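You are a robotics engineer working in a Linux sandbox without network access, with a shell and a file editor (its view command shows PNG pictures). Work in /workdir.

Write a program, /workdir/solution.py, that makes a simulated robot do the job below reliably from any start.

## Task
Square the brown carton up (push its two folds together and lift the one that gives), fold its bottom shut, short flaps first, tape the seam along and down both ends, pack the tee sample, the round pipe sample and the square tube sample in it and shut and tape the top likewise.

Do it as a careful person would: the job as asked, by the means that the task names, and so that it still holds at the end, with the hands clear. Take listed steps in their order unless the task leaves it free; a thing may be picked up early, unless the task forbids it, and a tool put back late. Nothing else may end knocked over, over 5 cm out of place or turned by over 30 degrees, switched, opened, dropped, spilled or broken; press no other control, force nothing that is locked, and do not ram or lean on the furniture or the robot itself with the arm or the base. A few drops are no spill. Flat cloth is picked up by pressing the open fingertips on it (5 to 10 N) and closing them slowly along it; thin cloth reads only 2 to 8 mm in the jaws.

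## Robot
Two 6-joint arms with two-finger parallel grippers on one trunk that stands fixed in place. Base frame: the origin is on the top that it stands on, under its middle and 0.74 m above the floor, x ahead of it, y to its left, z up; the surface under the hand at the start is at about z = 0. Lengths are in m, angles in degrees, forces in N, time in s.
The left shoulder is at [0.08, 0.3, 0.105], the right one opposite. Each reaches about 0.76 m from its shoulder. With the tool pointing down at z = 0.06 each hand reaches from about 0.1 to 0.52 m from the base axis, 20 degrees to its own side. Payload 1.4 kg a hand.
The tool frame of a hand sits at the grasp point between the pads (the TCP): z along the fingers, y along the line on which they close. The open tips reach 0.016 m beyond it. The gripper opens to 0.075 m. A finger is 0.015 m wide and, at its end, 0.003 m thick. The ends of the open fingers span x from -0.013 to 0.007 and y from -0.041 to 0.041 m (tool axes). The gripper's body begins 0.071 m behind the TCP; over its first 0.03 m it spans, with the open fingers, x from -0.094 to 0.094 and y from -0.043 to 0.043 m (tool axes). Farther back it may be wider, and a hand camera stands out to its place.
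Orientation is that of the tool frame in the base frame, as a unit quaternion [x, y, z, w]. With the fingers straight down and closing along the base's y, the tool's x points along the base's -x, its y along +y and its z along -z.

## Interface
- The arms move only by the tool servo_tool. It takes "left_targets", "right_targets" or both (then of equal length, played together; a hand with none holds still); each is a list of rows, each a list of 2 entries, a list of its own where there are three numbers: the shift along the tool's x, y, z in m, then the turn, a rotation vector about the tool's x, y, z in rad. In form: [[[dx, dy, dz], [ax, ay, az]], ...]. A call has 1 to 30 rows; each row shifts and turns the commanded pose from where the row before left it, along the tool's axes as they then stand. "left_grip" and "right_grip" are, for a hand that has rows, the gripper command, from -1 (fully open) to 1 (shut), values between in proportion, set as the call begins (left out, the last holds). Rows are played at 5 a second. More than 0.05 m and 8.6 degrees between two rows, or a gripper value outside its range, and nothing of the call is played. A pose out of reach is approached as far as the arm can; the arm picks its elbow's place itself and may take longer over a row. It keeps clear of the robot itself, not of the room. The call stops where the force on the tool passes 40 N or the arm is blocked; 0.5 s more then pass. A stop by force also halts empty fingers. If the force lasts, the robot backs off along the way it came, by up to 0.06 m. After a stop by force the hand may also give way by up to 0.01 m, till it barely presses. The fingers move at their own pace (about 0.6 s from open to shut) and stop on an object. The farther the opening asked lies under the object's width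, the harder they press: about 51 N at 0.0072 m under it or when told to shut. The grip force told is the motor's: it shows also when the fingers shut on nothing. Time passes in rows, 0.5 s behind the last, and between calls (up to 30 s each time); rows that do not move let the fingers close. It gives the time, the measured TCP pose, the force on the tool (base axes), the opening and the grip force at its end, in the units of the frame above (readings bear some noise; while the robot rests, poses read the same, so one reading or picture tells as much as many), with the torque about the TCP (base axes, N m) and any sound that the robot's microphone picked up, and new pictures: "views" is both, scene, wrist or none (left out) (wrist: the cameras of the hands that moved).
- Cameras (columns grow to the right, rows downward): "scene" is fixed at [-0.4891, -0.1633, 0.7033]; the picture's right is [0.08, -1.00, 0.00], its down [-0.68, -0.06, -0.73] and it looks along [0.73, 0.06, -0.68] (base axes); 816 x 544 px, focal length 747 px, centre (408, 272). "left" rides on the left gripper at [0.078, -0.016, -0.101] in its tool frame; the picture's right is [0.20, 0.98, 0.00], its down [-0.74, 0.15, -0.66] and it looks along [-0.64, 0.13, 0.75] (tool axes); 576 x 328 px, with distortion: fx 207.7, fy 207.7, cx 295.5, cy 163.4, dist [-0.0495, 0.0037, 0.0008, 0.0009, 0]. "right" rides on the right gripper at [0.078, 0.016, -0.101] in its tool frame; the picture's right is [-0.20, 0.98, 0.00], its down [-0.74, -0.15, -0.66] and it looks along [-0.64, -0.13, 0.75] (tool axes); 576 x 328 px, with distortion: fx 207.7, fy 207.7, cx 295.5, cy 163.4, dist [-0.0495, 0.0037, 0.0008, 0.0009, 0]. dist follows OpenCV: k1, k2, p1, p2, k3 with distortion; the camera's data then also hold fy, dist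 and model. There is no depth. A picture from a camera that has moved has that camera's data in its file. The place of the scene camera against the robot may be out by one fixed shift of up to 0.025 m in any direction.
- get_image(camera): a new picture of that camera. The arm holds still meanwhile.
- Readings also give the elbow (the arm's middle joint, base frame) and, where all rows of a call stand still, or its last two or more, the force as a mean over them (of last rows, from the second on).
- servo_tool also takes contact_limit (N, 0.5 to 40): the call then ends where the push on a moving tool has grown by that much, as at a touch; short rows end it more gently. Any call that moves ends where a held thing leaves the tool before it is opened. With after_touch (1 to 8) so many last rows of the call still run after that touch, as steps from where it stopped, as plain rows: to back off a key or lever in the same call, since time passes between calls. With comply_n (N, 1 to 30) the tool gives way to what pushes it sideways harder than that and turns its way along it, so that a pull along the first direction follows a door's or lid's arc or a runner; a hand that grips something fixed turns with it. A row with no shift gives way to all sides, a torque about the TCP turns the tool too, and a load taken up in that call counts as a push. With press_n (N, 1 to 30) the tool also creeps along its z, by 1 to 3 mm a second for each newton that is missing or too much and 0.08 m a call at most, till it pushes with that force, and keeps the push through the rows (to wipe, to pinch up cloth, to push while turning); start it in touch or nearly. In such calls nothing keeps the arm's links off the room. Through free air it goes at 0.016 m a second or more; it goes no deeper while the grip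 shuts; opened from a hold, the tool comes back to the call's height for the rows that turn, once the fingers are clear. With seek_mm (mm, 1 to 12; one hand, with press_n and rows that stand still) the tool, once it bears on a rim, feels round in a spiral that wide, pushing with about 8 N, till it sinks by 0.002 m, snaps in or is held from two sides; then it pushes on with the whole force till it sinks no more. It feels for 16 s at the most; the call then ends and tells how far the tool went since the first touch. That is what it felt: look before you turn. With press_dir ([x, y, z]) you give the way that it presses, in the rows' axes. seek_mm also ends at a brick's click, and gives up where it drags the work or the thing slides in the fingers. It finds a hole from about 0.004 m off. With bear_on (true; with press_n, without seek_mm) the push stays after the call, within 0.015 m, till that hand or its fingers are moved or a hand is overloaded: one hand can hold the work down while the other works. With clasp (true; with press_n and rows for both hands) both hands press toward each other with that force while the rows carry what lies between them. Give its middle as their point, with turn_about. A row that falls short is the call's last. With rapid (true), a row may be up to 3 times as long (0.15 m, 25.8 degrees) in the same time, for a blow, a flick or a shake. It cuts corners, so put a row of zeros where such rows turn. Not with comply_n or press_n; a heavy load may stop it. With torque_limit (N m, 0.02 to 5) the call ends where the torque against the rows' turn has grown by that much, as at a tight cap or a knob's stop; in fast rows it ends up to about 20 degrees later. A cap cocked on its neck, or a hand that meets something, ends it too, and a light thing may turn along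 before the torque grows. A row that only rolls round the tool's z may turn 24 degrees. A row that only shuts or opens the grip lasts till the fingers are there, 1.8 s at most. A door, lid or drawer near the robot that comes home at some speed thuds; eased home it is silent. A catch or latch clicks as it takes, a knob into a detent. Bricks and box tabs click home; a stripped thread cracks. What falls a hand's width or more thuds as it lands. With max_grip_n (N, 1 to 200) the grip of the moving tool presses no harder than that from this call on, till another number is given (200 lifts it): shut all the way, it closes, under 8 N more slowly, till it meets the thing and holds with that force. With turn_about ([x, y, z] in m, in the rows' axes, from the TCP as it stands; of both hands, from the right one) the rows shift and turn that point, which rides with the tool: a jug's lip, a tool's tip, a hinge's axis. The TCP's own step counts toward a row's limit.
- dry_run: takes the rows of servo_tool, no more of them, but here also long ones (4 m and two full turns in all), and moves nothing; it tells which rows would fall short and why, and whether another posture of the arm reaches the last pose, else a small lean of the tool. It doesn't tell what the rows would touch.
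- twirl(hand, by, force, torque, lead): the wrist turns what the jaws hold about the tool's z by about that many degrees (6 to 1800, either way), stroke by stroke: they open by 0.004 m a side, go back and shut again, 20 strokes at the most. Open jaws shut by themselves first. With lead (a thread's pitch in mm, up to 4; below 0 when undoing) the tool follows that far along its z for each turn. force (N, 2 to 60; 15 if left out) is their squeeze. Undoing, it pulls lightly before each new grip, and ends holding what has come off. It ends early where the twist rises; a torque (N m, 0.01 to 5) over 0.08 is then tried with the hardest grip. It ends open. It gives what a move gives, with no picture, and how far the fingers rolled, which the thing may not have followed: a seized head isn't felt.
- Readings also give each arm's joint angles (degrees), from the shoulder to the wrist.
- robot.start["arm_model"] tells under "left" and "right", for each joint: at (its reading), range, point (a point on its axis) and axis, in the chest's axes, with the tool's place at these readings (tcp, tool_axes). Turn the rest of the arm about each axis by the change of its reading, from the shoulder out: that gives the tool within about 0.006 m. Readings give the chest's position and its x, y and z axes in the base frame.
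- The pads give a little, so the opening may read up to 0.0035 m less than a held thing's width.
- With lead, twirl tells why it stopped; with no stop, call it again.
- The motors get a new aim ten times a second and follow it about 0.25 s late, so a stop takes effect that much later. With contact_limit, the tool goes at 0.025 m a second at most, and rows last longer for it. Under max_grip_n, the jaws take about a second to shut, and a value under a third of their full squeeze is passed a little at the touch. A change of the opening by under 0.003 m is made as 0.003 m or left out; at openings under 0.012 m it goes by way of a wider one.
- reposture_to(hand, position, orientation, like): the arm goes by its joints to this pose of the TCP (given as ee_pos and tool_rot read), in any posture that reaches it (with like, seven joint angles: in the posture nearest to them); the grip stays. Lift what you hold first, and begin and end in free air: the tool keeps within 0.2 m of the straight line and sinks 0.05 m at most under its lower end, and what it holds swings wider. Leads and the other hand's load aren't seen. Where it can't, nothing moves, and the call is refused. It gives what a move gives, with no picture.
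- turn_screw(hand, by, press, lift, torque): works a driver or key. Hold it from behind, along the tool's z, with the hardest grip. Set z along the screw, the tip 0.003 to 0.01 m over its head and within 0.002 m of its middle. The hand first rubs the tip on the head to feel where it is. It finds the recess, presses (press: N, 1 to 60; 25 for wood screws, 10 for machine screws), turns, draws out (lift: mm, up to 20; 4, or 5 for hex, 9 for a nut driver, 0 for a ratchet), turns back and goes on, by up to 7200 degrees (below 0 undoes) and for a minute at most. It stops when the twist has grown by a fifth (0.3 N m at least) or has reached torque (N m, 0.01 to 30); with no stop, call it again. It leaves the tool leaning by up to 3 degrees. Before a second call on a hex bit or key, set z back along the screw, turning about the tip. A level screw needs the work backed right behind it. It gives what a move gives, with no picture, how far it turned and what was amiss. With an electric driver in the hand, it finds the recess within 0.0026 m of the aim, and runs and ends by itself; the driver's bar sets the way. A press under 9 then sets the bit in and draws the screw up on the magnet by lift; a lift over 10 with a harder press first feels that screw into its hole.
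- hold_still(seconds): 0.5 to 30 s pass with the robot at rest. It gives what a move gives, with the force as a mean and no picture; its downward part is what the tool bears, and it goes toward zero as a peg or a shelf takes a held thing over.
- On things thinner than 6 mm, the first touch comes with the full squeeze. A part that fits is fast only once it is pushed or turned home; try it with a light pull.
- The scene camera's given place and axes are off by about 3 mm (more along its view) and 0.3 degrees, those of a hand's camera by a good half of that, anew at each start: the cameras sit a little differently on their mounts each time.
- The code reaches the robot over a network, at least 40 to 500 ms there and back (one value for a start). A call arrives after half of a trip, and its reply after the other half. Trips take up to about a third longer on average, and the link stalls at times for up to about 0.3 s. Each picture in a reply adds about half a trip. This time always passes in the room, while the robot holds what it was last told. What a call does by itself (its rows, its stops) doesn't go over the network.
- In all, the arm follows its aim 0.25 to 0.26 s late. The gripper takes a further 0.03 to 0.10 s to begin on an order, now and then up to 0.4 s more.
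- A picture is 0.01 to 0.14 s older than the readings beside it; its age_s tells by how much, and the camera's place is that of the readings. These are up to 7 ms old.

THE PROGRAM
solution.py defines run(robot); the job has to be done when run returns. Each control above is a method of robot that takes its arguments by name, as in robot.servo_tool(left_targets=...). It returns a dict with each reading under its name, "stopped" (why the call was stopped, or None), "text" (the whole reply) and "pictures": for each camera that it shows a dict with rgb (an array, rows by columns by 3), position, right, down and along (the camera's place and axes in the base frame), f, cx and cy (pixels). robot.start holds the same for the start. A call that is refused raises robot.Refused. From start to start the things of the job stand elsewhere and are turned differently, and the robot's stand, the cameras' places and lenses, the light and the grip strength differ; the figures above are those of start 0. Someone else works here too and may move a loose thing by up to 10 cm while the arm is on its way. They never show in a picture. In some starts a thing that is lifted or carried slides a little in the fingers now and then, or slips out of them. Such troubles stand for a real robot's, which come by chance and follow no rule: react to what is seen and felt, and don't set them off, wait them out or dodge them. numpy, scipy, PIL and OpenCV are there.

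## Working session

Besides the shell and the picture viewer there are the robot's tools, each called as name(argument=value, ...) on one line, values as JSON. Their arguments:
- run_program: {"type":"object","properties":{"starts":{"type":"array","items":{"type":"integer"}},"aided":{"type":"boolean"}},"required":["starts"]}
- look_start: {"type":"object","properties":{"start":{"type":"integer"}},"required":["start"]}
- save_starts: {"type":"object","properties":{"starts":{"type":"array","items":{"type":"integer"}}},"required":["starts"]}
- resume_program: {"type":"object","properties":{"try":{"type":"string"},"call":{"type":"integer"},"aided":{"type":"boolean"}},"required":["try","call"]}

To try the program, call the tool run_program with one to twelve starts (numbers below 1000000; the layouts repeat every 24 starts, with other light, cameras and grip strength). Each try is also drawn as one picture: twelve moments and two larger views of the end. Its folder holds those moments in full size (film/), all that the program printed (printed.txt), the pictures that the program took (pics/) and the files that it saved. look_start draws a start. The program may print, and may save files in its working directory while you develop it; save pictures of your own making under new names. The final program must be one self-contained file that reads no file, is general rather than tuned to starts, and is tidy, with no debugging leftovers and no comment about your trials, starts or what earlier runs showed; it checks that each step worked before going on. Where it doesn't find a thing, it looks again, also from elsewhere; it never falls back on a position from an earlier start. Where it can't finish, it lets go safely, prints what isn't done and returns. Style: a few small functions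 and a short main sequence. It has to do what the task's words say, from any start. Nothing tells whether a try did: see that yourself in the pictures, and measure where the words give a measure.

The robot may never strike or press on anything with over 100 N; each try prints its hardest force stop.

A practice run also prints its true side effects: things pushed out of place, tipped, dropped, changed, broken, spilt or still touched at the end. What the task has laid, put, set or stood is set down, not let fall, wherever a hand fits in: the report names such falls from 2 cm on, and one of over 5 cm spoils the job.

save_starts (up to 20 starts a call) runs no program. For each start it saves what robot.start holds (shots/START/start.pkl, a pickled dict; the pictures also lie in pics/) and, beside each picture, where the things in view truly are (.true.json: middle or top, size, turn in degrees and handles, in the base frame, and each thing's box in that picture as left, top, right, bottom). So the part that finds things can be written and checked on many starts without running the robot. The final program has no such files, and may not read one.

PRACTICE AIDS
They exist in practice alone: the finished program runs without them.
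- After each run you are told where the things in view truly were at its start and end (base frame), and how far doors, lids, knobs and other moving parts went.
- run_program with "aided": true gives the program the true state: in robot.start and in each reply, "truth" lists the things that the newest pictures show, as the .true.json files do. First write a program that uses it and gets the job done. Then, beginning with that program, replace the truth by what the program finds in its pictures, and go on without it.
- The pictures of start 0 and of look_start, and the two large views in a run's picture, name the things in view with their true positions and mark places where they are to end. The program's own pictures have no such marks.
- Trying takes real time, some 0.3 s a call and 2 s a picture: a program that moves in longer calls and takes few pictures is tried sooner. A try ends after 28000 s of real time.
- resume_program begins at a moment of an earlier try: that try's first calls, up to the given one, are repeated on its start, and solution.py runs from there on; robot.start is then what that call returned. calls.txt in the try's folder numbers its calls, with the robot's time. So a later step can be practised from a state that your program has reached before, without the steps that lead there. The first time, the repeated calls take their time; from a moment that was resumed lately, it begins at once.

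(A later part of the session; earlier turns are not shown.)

```bash
cd /workdir; cat /tmp/h_draft.py; for f in p21 p22 p23 p24 p25 p26 p27; do echo "#### $f"; cat dev/$f.py; done
```

```text
# ---------------------------------------------------------------- folding the flaps

RIGHT, FAR, LEFT, NEAR = range(4)


def spot(c, i, angle, reach=.056, along=0):
    """A frame on the outside of upper flap i (or of its wall): x out of the card, z away from the hinge."""
    return c.poses(c.x)[i] @ T(V(WALL / 2, 0, HINGE[i]), ry(-angle)) @ T((WALL / 2, along, reach))


def poke(c, F, off, *angles):
    """The tool pose that has the fingers' end over the spot F."""
    return T(xf(F, X * off), c.pose[:3, :3] @ pointing(*angles)) @ TIP


def backstop(b, h, i, along, usual, others):
    """Gives the poses of a fingertip by wall i, clear of the other hand at its poses."""
    c = b.carton
    F = spot(c, i, 0, -.02, along)

    def room(*x):
        poses = [poke(c, F, off, *x) for off in (0, .02)]
        return np.min([b.fit(h, poses, ['carton'], other=M, force=-7 * F[:3, 0]) for M in others]
                      + [skim(h, poses[0][..., :3, :3], F[:3, 0]) / 800], 0)

    x = choose(room, usual, (45, 40, 150), .015)
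    print('#stop', h, I(x), round(float(room(*x)), 3))
    return lambda off: poke(c, F, off, *x)


def finger_way(b, h, i, angles, along, usual, span):
    """Gives the poses of a fingertip on flap i at any angle, such that the hand clears the flaps on either side."""
    c = b.carton
    beside = [part for k, part in enumerate(c.solids(c.x)) if (k - i) % 2]

    def pose(angle, off, *x):
        return poke(c, spot(c, i, angle, .057, along), off, *x)

    def room(*x):
        poses = [pose(angles[0], .02, *x)] + [pose(a, 0, *x) for a in np.linspace(*angles, 4)]
        return b.fit(h, poses, ('carton', 'arm'), 0, beside)

    x = choose(room, usual, span, .015)
    print('#way', h, I(x), round(float(room(*x)), 3))
    return lambda angle, off=0: pose(angle, off, *x)


def bend(b, h, i, way, end, force, answer, at=END):
    """Folds flap i to the angle end under a finger, while the other hand answers each force with answer(force)."""
    c, other = b.carton, OTHER[h]
    start = c.x[4 + i]
    b.move(h, way(start), .008)
    angles = np.linspace(start, end, int((end - start) / 14) + 2)
    for a, z in zip(angles, angles[1:]):
        F = -spot(c, i, min(z, 120))[:3, 0] * force * min(1, .3 + (z - start) / 45)
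        b.push = {h: [(F, at)], other: [(answer(F), END)]}
        b.follow({h: [way(k) for k in np.linspace(a, z, 4)[1:]], other: [b.goal[other]]}, .006, 2,
                 [h] + [other] * (answer(F)[2] > -1))
        b.say(f'{z:.0f}', h, other)


def unbend(b, h, i, way, angle, rest):
    """Lets the flap spring back under the finger, and looks how far it stays."""
    b.relax(L, R)
    b.play({h: [way(a) for a in np.arange(angle, rest - 12, -4)] + [way(rest - 12, .012)], OTHER[h]: [b.goal[OTHER[h]]]})


def fold_against(b, h, i, end, force, along, way, usual, gap=0):
    """Folds flap i with one hand while the other backs the carton up at the wall that it is pushed toward."""
    start, wall = b.carton.x[4 + i], i if b.carton.x[4 + i] > 45 and h == R else (i + 2) % 4

    def plan():
        got['way'] = way()
        got['stop'] = backstop(b, OTHER[h], wall, -along, usual, [got['way'](a) for a in (start, 100, end)])
        return {OTHER[h]: got['stop'](.02), h: got['way'](start, .02)}

    got = {}
    approach(b, b.carton, plan, {h: gap, OTHER[h]: 0})
    b.moves(plan())
    b.settle(L, R)
    b.move(OTHER[h], got['stop'](.001), .008)
    n = spot(b.carton, wall, 0)[:3, 0]
    bend(b, h, i, got['way'], end, force, lambda F: -n * .8 * max(0, F @ n), END + Y * gap / 2)
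    return got['way'], got['stop']
#### p21
def cnow(b,G,z):
    if 'MOCK' in globals(): return G
    M=cpose(b);return flat(*M[:2,3],yaw_of(M),z)
def job(b):
    G=T((.335,-.265,.079),rz(-81));y0,z0=.005,.02
    C=T((.287,-.212,.079),rz(-67))
    def both(h,C,d=0): return C@T((-.114-d,y0,z0),rx(70)@ry(116))@TIP if h==L else T(xf(C,(.12+d,y0,z0)),rz(yaw_of(C))@rx(56)@ry(37)@down(-90))@TIP
    u=G[:3,0];b.push={L:[(u*3,END)],R:[(-u*3,END)]}
    b.play({h:[both(h,c) for c in line(C,G,.008,2)] for h in(L,R)});b.push={L:[],R:[]}
    b.play({h:line(b.goal[h],both(h,G,.03),.01) for h in(L,R)},views='scene');b.say('slid')
    C=cnow(b,G,.079);u=C[:3,0];b.solids['carton']=box(C,(-.114,-.126,-.079),(.114,.126,.079))
    b.travel(R,fk(R,V(-65,25,70,60,0,0)))
    H=V(0,-.05,.077);ps=60
    def pin(B,d=0,phi=0): return B@T(H,rx(-phi))@T((-.04,-.055-d,0),rz(-ps)@frame((0,1,0),(-1,0,0)))@T((0,0,-d))
    t=time.time();b.travel(L,pin(C,.028),grip=0);b.settle(L);b.say(f'pre {time.time()-t:.1f}',L)
    b.move(L,pin(C),.01,views='both');b.say('in',L)
    b.grip(L,1);b.say('grip',L)
    G=T((.33,-.23,.079),rz(-60))
    at=lambda a,d:lerp(C,G,(a/90)**2)@T((0,0,.126*np.sin(rad(a))+.079*np.cos(rad(a))-.079+d),rx(-a))
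    b.push[L]=[(V(0,0,1.5),V(0,0,.09))]
    for a in range(0,90,15):
        b.play({L:[pin(at(k,.01*min(1,k/15)),0,25*k/90) for k in range(a+3,a+16,3)]},views='scene' if a%30 else 'none');b.say(f'turn{a+15}',L)
    b.play({L:[pin(at(90,.01-.012*t),0,25*(1-t)) for t in np.linspace(0,1,8)]});b.say('down',L)
    b.push[L]=[];b.grip(L,0);b.move(L,pin(at(90,0),.03),.01,views='scene');b.say('out')
#### p22
SAG={L:V(0,0,.009),R:V(0,0,.002)}
def job(b):
    b.look('scene');S=stand(b,flat(.332,-.241,-53));y=yaw_of(S);b.solids={k:v for k,v in b.solids.items() if k!='carton'};b.push={L:[],R:[]}
    O={L:(-1,0),R:(1,0)};u=S[:3,0]
    def at(h,a,d=0,rho=.056):
        p,n=flap(S,O[h],a,rho=rho);return T(p-n*d+SAG[h],pointing(y,np.interp(a,(0,60,110,150),(0,35,46,54)),0) if h==L else pointing(-5,70,-100))@TIP
    def arc(h,A,F,**kw):
        for a0,a1 in zip(A,A[1:]):
            b.push[h]=[(flap(S,O[h],min(a1,115))[1]*F*min(1,.2+a1/60),END)]
            back=-b.push[h][0][0]@u*u
            o=OTHER[h];b.push[o]=[(back*(a1<90)*(1 if h==R else .4)+hold[o],END)]
            b.steer({h:[at(h,a) for a in np.linspace(a0,a1,int(abs(a1-a0)/5)+2)[1:]],o:[b.goal[o]]},**kw);b.say(str(a1),h)
    hold={L:0,R:0}
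    wall=lambda d,z:T(xf(S,(-.114-d,0,z))+SAG[L],pointing(y,0,0))@TIP
    b.move(L,shift(b.goal[L],0,0,.05))
    b.solids['carton']=box(S,(-.12,-.08,0),(.12,.08,.252))
    b.travel(L,wall(.025,.16),grip=-1);b.travel(R,at(R,0,.05),grip=1);b.settle(L);b.settle(R);b.say('pre',L,R)
    b.play({L:line(b.goal[L],wall(0,.16),.01),R:line(b.goal[R],at(R,0,.015),.01)})
    arc(R,(0,15,30,45,60,78,95),6);b.look('scene')
    b.relax(L);b.play({L:line(b.goal[L],wall(.025,.16))+line(wall(.025,.16),wall(.025,.28))+line(wall(.025,.28),wall(-.018,.28))},{L:-.3})
    b.goal[L]=b.touch(L,wall(-.018,.257));b.say('top',L);hold[L]=V(0,0,-5)
    arc(R,(95,112,129,146),7);b.hold(28);b.hold(12);b.say('held',R)
    b.relax(R);b.move(R,at(R,90,.015),.008);b.say('rest',R)
    rim=lambda z:T(xf(S,(.093,0,z)),pointing(-5,70,-60))@TIP
    b.move(R,rim(.205));b.settle(R);b.goal[R]=b.touch(R,rim(.18));hold[R]=V(0,0,-8);b.press(R,hold[R]);b.say('rim',R)
    b.relax(L);b.play({L:line(b.goal[L],wall(-.018,.28))+line(wall(-.018,.28),wall(.025,.28))+line(wall(.025,.28),at(L,0,.02))},{L:.4},views='scene')
    S=stand(b,S);b.settle(L);b.move(L,at(L,0),.01)
    arc(L,(0,15,30,45,60,78,95,112,129,146),6.5);b.hold(28);b.hold(12);b.say('held',L);b.look('scene')
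    b.relax(L);b.move(L,at(L,90,.015),.008);b.relax(R)
    b.play({h:line(b.goal[h],shift(b.goal[h],0,0,.03)) for h in O},views='scene');b.say('rel')
#### p23
def job(b):
    b.look('scene');S=stand(b,flat(.336,-.243,-52));y=yaw_of(S);b.relax(L,R);u,v=S[:3,0],S[:3,1];H=.177
    def at(h,a,d=0,rho=.056):
        p,n=flap(S,(-1,0),a,rho=rho);return T(p-n*d+SAG[h],pointing(y,np.interp(a,(0,60,110,150),(0,35,46,54)),0))@TIP
    wall=lambda d,z:T(xf(S,(-.114-d,0,z))+SAG[L],pointing(y,0,0))@TIP
    b.play({L:line(b.goal[L],wall(-.018,.28))+line(wall(-.018,.28),wall(.025,.28))+line(wall(.025,.28),at(L,0,.02))},{L:0})
    standing(b,S,H,[(0,1),(0,-1),(-1,0)])
    As=choose(b,R,[(xf(S,(.134,0,H-.016)),-u)],range(0,100,10),range(20,85,5),range(-120,121,20),gap=0)
    stop=lambda d,z=0:T(xf(S,(.114+.003+d,0,H-.016+z))+SAG[R],As)@TIP
    b.nudge(R,(0,0,.015));b.travel(R,stop(.025));b.settle(R);b.settle(L)
    b.play({R:line(b.goal[R],stop(0),.01),L:line(b.goal[L],at(L,0),.01)});b.say('pre',L,R)
    A=(0,15,30,45,60,78,95,112,129,146)
    for a0,a1 in zip(A,A[1:]):
        F=flap(S,(-1,0),min(a1,110))[1]*6.5*min(1,.2+a1/60);b.push={L:[(F,END)],R:[(-(F@u)*u*(a1<90),END)]}
        b.steer({L:[at(L,a) for a in np.linspace(a0,a1,5)[1:]],R:[b.goal[R]]});b.say(str(a1),L,R)
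    b.hold(28);b.hold(12);b.say('held',L);b.look('scene')
    b.relax(L,R);b.play({L:line(b.goal[L],at(L,90,.015),.008)+line(at(L,90,.015),at(L,60,.04)),R:line(b.goal[R],stop(.025))},views='scene');b.say('rel')
    # long flaps
    S=stand(b,S);y=yaw_of(S);standing(b,S,H,[(0,1),(0,-1)]);O={L:(0,1),R:(0,-1)}
    fl=lambda h,a:flap(S,O[h],a,rho=.053,along=-.01*O[h][1])
    PN=lambda h:[(fl(h,a)[0]-d*fl(h,a)[1],fl(h,a)[1],k+['arm']) for a,d,k in((0,.03,[]),(45,0,cs(b)),(90,.018,cs(b)[1:]))]
    ax={L:choose(b,L,PN(L),y-np.arange(10,70,10),range(15,60,5),range(-100,101,20),gap=0),R:choose(b,R,PN(R),range(-30,70,10),range(35,85,5),range(-120,121,20),gap=0)}
    def lf(h,a,d=0): p,n=fl(h,a);return T(p-n*d+SAG[h],ax[h])@TIP
    b.grip(L,1);b.travel(L,lf(L,0,.03));b.travel(R,lf(R,0,.03),grip=1);b.settle(L);b.settle(R)
    b.play({h:line(b.goal[h],lf(h,0),.01) for h in O},views='scene');b.say('pre',L,R)
    A=(0,15,30,45,60,75,90)
    for a0,a1 in zip(A,A[1:]):
        b.push={h:[(fl(h,a1)[1]*10*min(1,.1+a1/50),END)] for h in O}
        b.steer({h:[lf(h,a) for a in np.linspace(a0,a1,4)[1:]] for h in O});b.say(str(a1),L,R)
    b.hold(28);b.hold(12);b.say('held',L,R);b.look('scene')
    b.relax(L,R);b.play({h:[lf(h,a) for a in range(85,25,-5)]+line(lf(h,30),lf(h,30,.025)) for h in O},views='scene');b.say('rel')
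#### p24
def job(b):
    H=.177
    def see(G):
        b.look('scene');S=stand(b,G);standing(b,S,H,[(0,1),(0,-1)]);return S,yaw_of(S)
    S,y=see(flat(.316,-.213,-48))
    wall=lambda d,z:T(xf(S,(-.114-d,0,z))+SAG[L],pointing(y,0,0))@TIP
    b.travel(L,wall(.025,.15),grip=-1);b.settle(L);b.move(L,wall(0,.15),.01)
    for o in((-1,0),(1,0)):
        h=R;pn=lambda a:flap(S,o,a,rho=np.interp(a,(90,150),(.045,.058)))
        n=unit(V(0,0,-1)+S[:3,:3]@V(*o,0)*.2)
        A=choose(b,R,[(pn(80)[0]+Z*.02,n),(pn(150)[0],n,['carton']+[k for k in cs(b) if 0])],range(-40,91,10),range(60,89,4),range(-170,180,10),gap=0)
        at=lambda a,d=0:T(pn(a)[0]-pn(a)[1]*d+SAG[h],A)@TIP
        b.travel(h,at(80,.02));b.settle(h);b.move(h,at(85),.01)
        Q=(85,105,122,138,150)
        for a0,a1 in zip(Q,Q[1:]):
            F=pn(min(a1,125))[1]*np.interp(a1,(85,135),(1,7));b.push={R:[(F,END)],L:[(-(F@S[:3,0])*S[:3,0]*(o[0]<0),END)]}
            b.steer({h:[at(a) for a in np.linspace(a0,a1,4)[1:]],L:[b.goal[L]]});b.say(str(a1),h)
        b.hold(30);b.hold(30);b.say('held',h)
        b.relax(L,R);b.play({h:[at(a) for a in range(148,84,-3)]+line(at(85),at(85,.03)),L:[b.goal[L]]});b.say('rel')
    b.move(L,wall(.04,.15));b.move(L,T(xf(S,(-.16,0,.24)),pointing(y,20,0))@TIP)
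    S,y=see(S)
    O={L:(0,1),R:(0,-1)};v=S[:3,1];gap=.04
    fl=lambda h,a:flap(S,O[h],a,rho=.053,along=.08 if h==L else -.035)
    PN=[(fl(R,a)[0]-d*fl(R,a)[1],fl(R,a)[1],k) for a,d,k in((0,.03,[]),(45,0,cs(b)),(90,.018,cs(b)[1:]))]
    ax={L:pointing(y,20,0),R:choose(b,R,PN,range(-30,100,10),range(35,85,5),range(-120,121,20),gap=0)}
    def lf(h,a,d=0): p,n=fl(h,a);return T(p-n*d+SAG[h]+(h==L)*(Z*.005-v*gap/2),ax[h])@TIP
    b.travel(R,lf(R,0,.03))
    b.move(L,shift(lf(L,0,.014),*S[:3,0]*-.05),grip=1-gap/.0375);b.settle(L);b.settle(R);b.move(L,lf(L,0,.014),.015)
    b.play({h:line(b.goal[h],lf(h,0),.01) for h in O},views='scene');b.say('pre',L,R)
    A=((0,0),(12,12),(26,26),(40,40),(40,60),(40,78),(40,91),(50,91),(65,91),(78,91),(90,91))
    for a0,a1 in zip(A,A[1:]):
        a0,a1=dict(zip(O,a0)),dict(zip(O,a1))
        F={h:fl(h,a1[h])[1]*10*min(1,.1+a1[h]/50) for h in O};F[R]=F[R]-v*((F[R]+F[L])@v)*.7
        b.push={h:[(F[h],END+(h==L)*V(0,gap/2,0))] for h in O}
        b.steer({h:[lf(h,a) for a in np.linspace(a0[h],a1[h],4)[1:]] for h in O});b.say(str(a1[L])+'/'+str(a1[R]),L,R)
    b.hold(28);b.say('held',L,R);b.look('scene')
    b.relax(R);b.push[L]=[(V(0,0,-19),END)];b.play({R:line(b.goal[R],lf(R,90,.04),.01),L:[b.goal[L]]});b.say('one',L)
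    b.steer({L:[b.goal[L]]*2},views='both');b.say('one',L)
#### p25
def job(b):
    H=.177
    def see(G):
        b.look('scene');S=stand(b,G);standing(b,S,H,[(0,1),(0,-1)]);return S,yaw_of(S)
    S,y=see(flat(.328,-.229,-47));u,v=S[:3,0],S[:3,1];b.relax(L,R)
    AL=pointing(y,20,0);lt=lambda x,yy,z:T(xf(S,(x,yy,H+z))+SAG[L]+Z*.005,AL)@TIP
    AR=pointing(y+90,42,0);AF=pointing(y+70,42,0)
    def rf(a,d=0): p,n=flap(S,(0,-1),a,rho=.058,along=-.04);return T(p-n*d+SAG[R],AF)@TIP
    rw=lambda d:T(xf(S,(-.005,-.083-d,H-.02))+SAG[R],AR)@TIP
    print([I(ik(R,M)[0]) for M in(rf(0,.025),rw(.02))],b.fit(R,[rf(0,.025),rw(.02)],gap=.075))
    b.nudge(L,-u*.03);b.move(L,lt(-.14,.077,.022),grip=-.2);b.settle(L);b.move(L,lt(-.055,.077,.022),.015);b.settle(L);b.grip(L,1);b.say('pinch',L)
    b.travel(R,rf(0,.025));b.settle(R);b.move(R,rf(0),.01);b.say('pre',R)
    A=(0,12,24,36,50,68,88)
    for a0,a1 in zip(A,A[1:]):
        F=flap(S,(0,-1),a1*.85)[1]*min(11,5+a1/4);b.push={R:[(F,END)],L:[(-(F@v)*v*.8,END)]}
        b.follow({R:[rf(a) for a in np.linspace(a0,a1,4)[1:]],L:[b.goal[L]]});b.say(str(a1),L,R)
    b.hold(25);b.say('held',R);b.relax(L,R)
    b.play({R:[rf(a) for a in range(86,24,-5)]+line(rf(25),rf(0,.025))+line(rf(0,.025),rw(.02)),L:[b.goal[L]]},views='scene');b.say('rel')
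    S=stand(b,S);b.grip(R,-1);b.settle(R);b.move(R,rw(0),.01);gap=.04
    def lf(a,d=0): p,n=flap(S,(0,1),a,rho=.055,along=.03);return T(p-n*d+SAG[L]+Z*.005-v*gap/2,AL)@TIP
    b.grip(L,1-gap/.0375);b.move(L,lf(0,.01),.015);b.settle(L);b.say('pre',L,R)
    A=(0,12,24,36,50,68,88)
    for a0,a1 in zip(A,A[1:]):
        F=flap(S,(0,1),a1*.85)[1]*min(11,5+a1/4);b.push={L:[(F,END+V(0,gap/2,0))],R:[(-(F@v)*v*.8,END)]}
        b.follow({L:[lf(a) for a in np.linspace(a0,a1,4)[1:]],R:[b.goal[R]]});b.say(str(a1),L,R)
    b.hold(25);b.say('held',L);b.look('scene');b.relax(L,R)
    b.play({L:[lf(a) for a in range(86,24,-5)]+line(lf(25),lt(-.085,.03,.1))+line(lt(-.085,.03,.1),lt(-.085,0,.08)),R:line(b.goal[R],rw(.02))},views='both');b.say('rel')
    S=stand(b,S);b.grip(L,-.9);b.settle(L);b.move(L,lt(-.085,0,.042),.01)
    for z,F,g in((.03,5,-.6),(.018,11,-.2),(.008,16,.1),(.003,21,.2)):
        b.push[L]=[(V(0,0,-F),END)];b.steer({L:line(b.goal[L],lt(-.085,0,z),.004)},{L:g});b.say(str(F),L)
    b.look('scene');b.say('hold',L)
#### p26
def job(b):
    H=.177
    def see(G):
        b.look('scene');S=stand(b,G);standing(b,S,H,[(0,-1)]);return S,yaw_of(S)
    S,y=see(flat(.354,-.215,-46));u,v=S[:3,0],S[:3,1];b.relax(L,R)
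    AL=pointing(y,20,0);lt=lambda x,yy,z:T(xf(S,(x,yy,H+z))+SAG[L]+Z*.005,AL)@TIP
    lw=lambda d,z=0:T(xf(S,(-.04,.083+d,H-.014+z))+SAG[L],pointing(y-28,40,0))@TIP
    AF=pointing(y+75,38,0);rt=lambda d,z:T(xf(S,(-.04,-.081+d,H+z))+SAG[R],AF)@TIP
    b.play({L:line(b.goal[L],lw(.02,.07))+line(lw(.02,.07),lw(.02)),R:line(b.goal[R],rt(-.025,.058))},{L:1,R:1});b.settle(L);b.settle(R)
    b.play({L:line(b.goal[L],lw(0),.01),R:line(b.goal[R],rt(0,.058),.01)});b.say('pre',L,R)
    for d,z,F in((.008,.057,5),(.015,.056,8),(.022,.054,11),(.03,.051,13),(.04,.046,13),(.048,.036,10)):
        b.push={R:[(v*F-Z*F*d*10,END)],L:[(-v*F,END)]}
        b.steer({R:line(b.goal[R],rt(d,z),.004),L:[b.goal[L]]});b.say(str(F),L,R)
    for a in(65,78,89):
        p,n=flap(S,(0,-1),a,rho=.056,along=-.04);F=flap(S,(0,-1),a*.9)[1]*11;b.push={R:[(F,END)],L:[(-(F@v)*v,END)]}
        b.steer({R:line(b.goal[R],T(p+SAG[R],AF)@TIP,.005),L:[b.goal[L]]});b.say(str(a),L,R)
    b.hold(25);b.relax(L,R);b.play({R:line(b.goal[R],rt(.04,.046),.008)+line(rt(.04,.046),rt(-.01,.07)),L:line(b.goal[L],lw(.02))+line(lw(.02),lw(.02,.1))},views='scene');b.say('rel')
    S=stand(b,S);b.move(L,lt(-.085,0,.08),grip=-.9);b.settle(L);b.move(L,lt(-.085,0,.042),.01)
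    for z,F,g in((.03,5,-.6),(.018,11,-.2),(.008,16,.1),(.003,21,.2)):
        b.push[L]=[(V(0,0,-F),END)];b.steer({L:line(b.goal[L],lt(-.085,0,z),.004)},{L:g});b.say(str(F),L)
    b.look('scene');b.say('hold',L)
#### p27
def job(b):
    H=.177
    def see(G):
        b.look('scene');S=stand(b,G);standing(b,S,H+.045,[]);return S,yaw_of(S)
    S,y=see(flat(.371,-.21,-46));u,v=S[:3,0],S[:3,1];b.relax(L,R)
    b.play({R:line(b.goal[R],shift(b.goal[R],*Z*.05),.008)+line(shift(b.goal[R],*Z*.05),shift(b.goal[R],*Z*.06-v*.05)),L:line(b.goal[L],shift(b.goal[L],*v*.012-u*.1))})
    S,y=see(S);G=flat(.31,-.2,-50)
    As=choose(b,R,[(xf(K,(.134,0,.1)),-K[:3,0]) for K in(S,)],range(0,100,10),range(20,85,5),range(-120,121,20),gap=0)
    both=lambda h,C,d=0:T(xf(C,(-.114-d,0,.1))+SAG[L],pointing(yaw_of(C),22,0))@TIP if h==L else T(xf(C,(.117+d,0,.1)),As)@TIP
    b.travel(L,both(L,S,.03));b.grip(L,-1);b.travel(R,both(R,S,.03));b.settle(L);b.settle(R);b.play({h:line(b.goal[h],both(h,S),.01) for h in BASE})
    b.push={L:[(u*3,END)],R:[(-u*3,END)]};b.play({h:[both(h,c) for c in line(S,G,.008,2)] for h in BASE});b.relax(L,R)
    b.play({h:line(b.goal[h],both(h,G,.025),.01) for h in BASE});S,y=see(G);b.say('slid');u,v=S[:3,0],S[:3,1]
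    take_gun(b)
    AL=pointing(y,20,0);lt=lambda x,yy,z:T(xf(S,(x,yy,H+z))+SAG[L]+Z*.005,AL)@TIP
    b.travel(L,lt(-.085,0,.085));b.settle(L);b.move(L,lt(-.085,0,.042),.01)
    for z,F,g in((.03,5,-.6),(.018,11,-.2),(.008,16,.1),(.003,21,.2)):
        b.push[L]=[(V(0,0,-F),END)];b.steer({L:line(b.goal[L],lt(-.085,0,z),.004)},{L:g});b.say(str(F),L)
    b.look('scene');S=stand(b,S);standing(b,S,H,[]);Q=S@T((0,0,H+.0025),rz(180))
    g=lambda x,z,a:Q@gun_at(x,z,a)@GRASP
    b.travel(R,g(-.16,-.04,88));b.settle(R);b.look('scene');b.say('gun',R,L);print(gun_err(b,Q),b.truth['red tape gun'])
```

```bash
cd /workdir && for f in p28 p29 p30 p31 p32 gun2; do echo "#### $f"; cat dev/$f.py; done; ls runs | tail -30
```

```text
#### p28
def job(b):
    H=.177
    b.look('scene');S=stand(b,flat(.308,-.198,-48));standing(b,S,H,[]);Q=S@T((0,0,H+.0025),rz(180));t=Q[:3,0]
    corr=V(0,0,0)
    def g(x,z,a): M=shift(Q@gun_at(x,z,a)@GRASP,*corr);return T(M[:3,3],rot(Q[:3,0]*rad(SG))@M[:3,:3])
    SG=-4
    b.travel(R,g(-.16,-.04,96));b.settle(R);b.look('scene');b.say('gun',R,L);e=gun_err(b,Q);print(e,b.truth['red tape gun']['tilt'],b.pose(R)[:3,2])
    mid=xf(Q@gun_at(-.16,-.04,96)@inv(NAT),(0,0,.029));d=mid-V(*b.truth['red tape gun']['centre'])
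    if 'MOCK' not in globals(): corr=d;print('corr',Q[:3,:3].T@d)
    b.move(R,g(-.16,-.04,96));b.settle(R)
    RO=GI[:3,3]
    def go(x,z,a,F,tag,**kw):
        b.push[R]=[WEIGHT,(t*F[0]-Z*F[1],RO)];b.play({R:line(b.goal[R],g(x,z,a),.006,3)},**kw);b.say(tag,R)
    go(-.128,-.04,96,(0,0),'near');go(-.1265,-.04,96,(6,0),'press',views='scene')
    go(-.1265,-.02,96,(6,0),'up');go(-.1265,0,94,(6,1),'up',views='scene')
    go(-.123,.009,92,(5,5),'corner');go(-.114,.0125,88,(1,8),'corner')
    go(-.08,.0125,82,(1,10),'top');go(-.04,.0125,76,(1,10),'top',views='both')
#### p29
def job(b):
    H=.177
    b.look('scene');S=stand(b,flat(.308,-.198,-48));standing(b,S,H+.045,[]);y=yaw_of(S);Q=S@T((0,0,H+.0025),rz(180));t=Q[:3,0]
    corr=Q[:3,:3]@V(.003,.008,.002);SG=-4
    def g(x,z,a): M=shift(Q@gun_at(x,z,a)@GRASP,*corr);return T(M[:3,3],rot(t*rad(SG))@M[:3,:3])
    lt=lambda x,yy,z,A:T(xf(S,(x,yy,H+.0025+z))+SAG[L]+Z*.002,A)@TIP
    A1=pointing(y,45,0);A2=pointing(y-33,45,0)
    print([I(ik(L,M)[0]) for M in(lt(-.005,0,.07,A1),lt(-.005,0,0,A1),lt(-.025,.058,.03,A2))])
    b.relax(L);b.move(L,lt(-.085,0,.07,pointing(y,30,0)));b.move(L,lt(-.01,0,.065,pointing(y,36,0)),grip=-.9);b.settle(L);b.move(L,lt(-.005,0,.04,pointing(y,40,0)),.01)
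    for z,F,gr in((.025,4,-.6),(.01,10,-.3),(0,15,-.1),(0,19,-.1)):
        b.push[L]=[(V(0,0,-F),END)];b.play({L:line(b.goal[L],lt(-.005,0,z,A1),.004)},{L:gr})
    b.say('hold',L);standing(b,S,H,[])
    b.travel(R,g(-.16,-.05,96));b.settle(R);RO=GI[:3,3]
    def go(x,z,a,F,tag,steer=0,**kw):
        b.push[R]=[WEIGHT,(t*F[0]-Z*F[1],RO)];(b.steer if steer else b.play)({R:line(b.goal[R],g(x,z,a),.006,3)},**kw)
        N=inv(Q)@shift(b.pose(R),*-corr);N=T(N[:3,3],rx(-SG)@N[:3,:3])@GI;b.say(tag+' ro'+I(N[:3,3]*1000),R)
    go(-.13,-.05,96,(0,0),'near');go(-.1265,-.05,96,(4,0),'press')
    go(-.1265,-.02,96,(4,-2),'up');go(-.1265,0,94,(4,-2),'up');go(-.122,.016,92,(3,-2),'up',views='scene')
    go(-.095,.016,90,(3,0),'over');go(-.085,.0125,88,(3,12),'top',views='scene')
    b.relax(L);b.play({L:line(b.goal[L],lt(-.01,0,.025,A1),.01)+line(lt(-.01,0,.025,A1),lt(-.025,.058,.025,A2))},{L:1});b.say('free',L);b.settle(L)
    b.move(L,lt(-.025,.058,0,A2),.008);b.press(L,(0,0,-17));b.say('side',L)
    go(-.03,.0125,76,(3,11),'top');go(.03,.0125,64,(3,11),'top',views='scene');go(.095,.0125,45,(3,9),'top')
    go(.114,.0125,42,(3,5),'edge');go(.124,.008,40,(0,4),'corner');go(.1265,-.005,40,(-4,3),'down');go(.1265,-.055,40,(-4,3),'down',views='scene')
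    go(.1265,-.055,62,(-4,2),'tilt');go(.131,-.058,75,(-4,2),'tilt');go(.134,-.062,86,(-4,3),'tilt',views='scene');go(.136,-.08,88,(-3,4),'pull');go(.17,-.08,88,(0,0),'off',views='scene')
#### p30
def job(b):
    H=.177
    b.look('scene');S=stand(b,flat(.308,-.198,-48));standing(b,S,H+.045,[]);y=yaw_of(S);Q=S@T((0,0,H+.0025),rz(180));t=Q[:3,0]
    corr=Q[:3,:3]@V(0,.006,.002);SG=-4
    def g(x,z,a): M=shift(Q@gun_at(x,z,a)@GRASP,*corr);return T(M[:3,3],rot(t*rad(SG))@M[:3,:3])
    lt=lambda x,yy,z,A:T(xf(S,(x,yy,H+.0025+z))+SAG[L]+Z*.002,A)@TIP
    A1=pointing(y,45,0);A2=pointing(y-33,45,0)
    b.relax(L);b.move(L,lt(-.085,0,.07,pointing(y,30,0)));b.move(L,lt(-.045,0,.065,pointing(y,36,0)),grip=-.9);b.settle(L);b.move(L,lt(-.04,0,.04,pointing(y,40,0)),.01)
    for z,F,gr in((.025,4,-.6),(.01,10,-.3),(0,15,-.1),(0,19,-.1)):
        b.push[L]=[(V(0,0,-F),END)];b.play({L:line(b.goal[L],lt(-.04,0,z,A1),.004)},{L:gr})
    b.say('hold',L);standing(b,S,H,[])
    b.travel(R,g(-.16,-.06,94));b.settle(R);RO=GI[:3,3]
    def ro():
        N=inv(Q)@shift(b.pose(R),*-corr);return (T(N[:3,3],rx(-SG)@N[:3,:3])@GI)[:3,3]
    def go(x,z,a,F,tag,**kw):
        b.push[R]=[WEIGHT,(t*F[0]-Z*F[1],RO)];b.play({R:line(b.goal[R],g(x,z,a),.006,3)},**kw)
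        print(f'#{b.n} {tag} {I((x*1000,z*1000,a))}{F} ro{I(ro()*1000)} err{I(gun_err(b,Q)*1000)} F{I(Q[:3,:3].T@b.force(R))}',carton_state(b)[-30:]);return ro()
    x=go(-.14,-.06,94,(0,0),'near')[0]
    for i in range(2): x=go(x,-.06,94,(7,0),'press')[0]
    go(x,-.022,92,(7,0),'up');x0=x
    for z in np.arange(-.016,.03,.004):
        if go(x,z,90,(6,0),'up')[0]>x0+.014: break
    z=go(x+.036,z+.006,80,(0,9),'top')[2];z=go(x+.062,z,72,(0,11),'top')[2]
    b.relax(L);b.play({L:line(b.goal[L],lt(-.04,0,.025,A1),.01)+line(lt(-.04,0,.025,A1),lt(-.025,.058,.025,A2))},{L:1});b.say('free',L);b.settle(L)
    b.move(L,lt(-.025,.058,0,A2),.008);b.press(L,(0,0,-17));b.say('side',L)
    for d,a in((.11,66),(.16,62),(.205,60)): z=go(x+d,z,a,(0,10),'top')[2]
    for d in np.arange(.215,.28,.008):
        p=go(x+d,z,58,(0,9),'edge')
        if p[2]<z-.008: break
    x=p[0];z-=.0125
    go(x,z-.012,40,(0,0),'corner')
    for i in range(2): x=go(x,z-.014,38,(-7,0),'wall')[0]
    x=go(x,z-.035,38,(-7,0),'down')[0];go(x,z-.06,38,(-7,0),'down',views='scene')
    for a in(46,54,62,70):
        go(x,z-.06,a,(-6,0),'tilt')
        if 'snap' in b.now['text']: break
    go(x+.025,z-.06,a,(0,0),'off');go(x+.025,.05,60,(0,0),'off');b.relax(L);b.nudge(L,(0,0,.04));b.travel(L,fk(L,V(-45,-25,110,55,0,0)));go(x,.06,80,(0,0),'up')
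    b.travel(R,shift(b.mem['gunhome'],0,0,.08));b.move(R,shift(b.mem['gunhome'],0,0,.012),.015);b.push[R]=[];b.move(R,b.mem['gunhome'],.004);b.grip(R,-.6);b.load[R]=np.zeros((0,4));b.nudge(R,(0,0,.08))
    b.travel(L,viewpose(b,L,xf(S,(-.114,0,.15)),S[:3,0]-Z*.5,.22));b.look('scene');b.look('left');b.say('end');print(b.truth['red tape gun'])
    b.travel(R,viewpose(b,R,xf(S,(.114,0,.15)),-S[:3,0]-Z*.7,.22),grip=1);b.look('right')
#### p31
def job(b):
    H=.177;b.relax(L,R)
    b.look('scene');S=stand(b,flat(.321,-.192,-38));standing(b,S,H,[]);G=flat(.305,-.205,-50);yp,zp=-.045,.1
    def body(a,c):
        """carton frame rolled by a with its middle c beyond the station"""
        return G@T((0,c,.079*abs(np.sin(rad(a)))+.09*abs(np.cos(rad(a)))),rx(-a))@T((0,0,-.09))
    A=np.arange(0,181,5);arc=lambda a,s:.12*np.sin(rad(a-s))
    c=np.zeros(len(A))
    for i,a in enumerate(A):
        c[i]=np.interp(a,(0,40),(0,-.04)) if a<=40 else -.04+arc(a,41)-arc(40,41) if a<=90 else np.interp(a,(90,105),(-.03,-.045)) if a<=105 else -.045+arc(a,139)-arc(105,139) if a<=145 else np.interp(a,(145,180),(.035,0))
    keep=dict(b.solids);b.solids['carton']=box(G,(-.114,-.14,0),(.114,.14,.24))
    As=choose(b,R,[(xf(body(a,k),(.135,yp,zp)),-G[:3,0],['arm']) for a,k in list(zip(A,c))[::6]],range(30,100,6),range(12,70,6),range(-180,180,15),gap=0);b.solids=keep
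    both=lambda h,C,d=0:T(xf(C,(-.114-d,yp,zp))+SAG[L],pointing(yaw_of(C),22,0))@TIP if h==L else T(xf(C,(.116+d,yp,zp))+SAG[R],As)@TIP
    b.travel(L,both(L,S,.03),grip=1);b.travel(R,both(R,S,.03));b.settle(L);b.settle(R);b.play({h:line(b.goal[h],both(h,S),.01) for h in BASE})
    def go(Cs,tag,F=7,**kw):
        u=Cs[-1][:3,0];b.push={L:[(u*F,END)],R:[(-u*F,END)]};b.play({h:[both(h,k) for k in Cs] for h in BASE},**kw)
        M=None if 'MOCK' in globals() else cpose(b)
        if M is not None: print(b.n,tag,carton_state(b)[-32:],'tips',*[I(xf(inv(M)@b.pose(h),END)*1000) for h in BASE],I(b.force(L)),I(b.force(R)))
    go([S]*2,'clasp');go(line(S,G,.008,2),'slide')
    for i in range(1,len(A),3):
        P=[body(A[i-1],c[i-1])]
        for j in range(i,i+3): P+=line(P[-1],body(A[j],c[j]),.008,3)
        go(P[1:],str(A[i+2]),views='scene' if i%9==4 else 'none')
    b.relax(L,R);E=body(180,0);b.play({h:[b.goal[h]]*2+line(b.goal[h],both(h,E,.025),.008) for h in BASE},views='scene');b.say('out')
#### p32
def job(b):
    t=b.truth;a,c=(V(*t['brown carton '+n]['centre']) for n in('back wall','left wall'));mid=(a+c)/2+unit(a-c)*.02
    rng=np.random.default_rng(1);park={L:fk(L,V(-10,-30,100,60,0,0)),R:fk(R,V(-60,-10,80,60,0,0))}
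    b.solids['flat']=box(T(),(-.1,-.9,0),(.9,.2,.04));b.solids['wall']=solid(T(),[(-.707,-.707,0)],[-.5])
    for h in BASE: b.travel(h,park[h],grip=1)
    b.look('scene');out=[]
    for h in (L,R):
        G=rng.uniform((-180,-10,-180),(180,100,180),(60000,3)).T;A=pointing(*G);k=.016 if h==R else -.016
        ray=A@unit((-.42,-k*8,.9));M=T(mid+(h==R)*V(.05,.02,0)-ray*rng.uniform(.24,.42,(60000,1))-A@V(.078,k,-.101),A);M=M[ray[:,2]<-.5]
        M=M[ik(h,M)[1]>8];M=M[b.fit(h,M,gap=0)>.02];M=M[(ik(h,M)[0][:,2]>25)&(((xf(M,-REACH)-BASE[h])[:,:2]**2).sum(1)>.1**2)];q=ik(h,M)[0];print(len(M));S=[0]
        for i in range(13): S.append(np.min([norm((q-q[j])*V(1,1,1,1,1,.5),axis=1) for j in S],0).argmax())
        for n,i in enumerate(S):
            try: b.travel(h,M[i])
            except Trouble as e: print(e);continue
            b.move(h,M[i],wait=2);out.append((h,b.look(h),{k:v for k,v in b.now.items() if k not in('pictures','text','truth')}))
            if n%4==0:
                s=np.sign(b.side[h]+1e-6);b.play({h:[fk(h,q[i]+s*2.5),fk(h,q[i]+s*2.5),M[i],M[i],M[i]]});out.append((h,b.look(h),{k:v for k,v in b.now.items() if k not in('pictures','text','truth')}))
        b.travel(h,park[h])
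    b.look('scene');pickle.dump((out,b.truth),open('views.pkl','wb'));print(len(out))
#### gun2
NAT=T((.141,-.050,.029),rz(-5))
GB=np.array([[0,0,0,.028],[-.05,.025,0,.03],[-.108,.051,0,.058],[-.18,.013,0,.02],[-.22,.013,0,.02],[-.26,.013,0,.02],[-.285,.013,0,.02]])
GRASP=T((-.205,.014,-.006),down(180));GI=inv(GRASP)
WEIGHT=(V(0,0,4.5),xf(GI,(-.12,.03,0)))
def gun_at(x,z,g): return T((x,0,z),ry(-g)@np.array([[-1,0,0],[0,0,1],[0,1,0.]]))
def gun_err(b,S):
    """true minus read place of the gun's middle, in the frame S"""
    if 'MOCK' in globals() or 'red tape gun' not in b.truth_now: return V(0,0,0)
    return S[:3,:3].T@(V(*b.truth_now['red tape gun']['centre'])-xf(b.pose(R)@GI@inv(NAT),(0,0,.029)))
def take_gun(b):
    M=thing(b,'red tape gun')@NAT@GRASP;b.mem['gunhome']=M
    b.travel(R,shift(M,0,0,.08));b.grip(R,-.6);b.settle(R);b.move(R,M,.015);b.settle(R);b.grip(R,1)
    b.solids.pop('gun');b.load[R]=np.c_[xf(GI,GB[:,:3]),GB[:,3]];b.push[R]=[WEIGHT]
    b.move(R,shift(M,0,0,.08),.015)
054_start12
055_start12
056_start12
057_start12
058_start12
059_start12
060_start12
061_start12
062_start12
064_start0
064_start12
064_start13
064_start34
065_start0
065_start1
065_start12
065_start19
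065_start22
065_start23
066_start0
066_start12
066_start16
066_start19
066_start22
067_start0
067_start12
067_start17
067_start2
068_start12
068_start2
```

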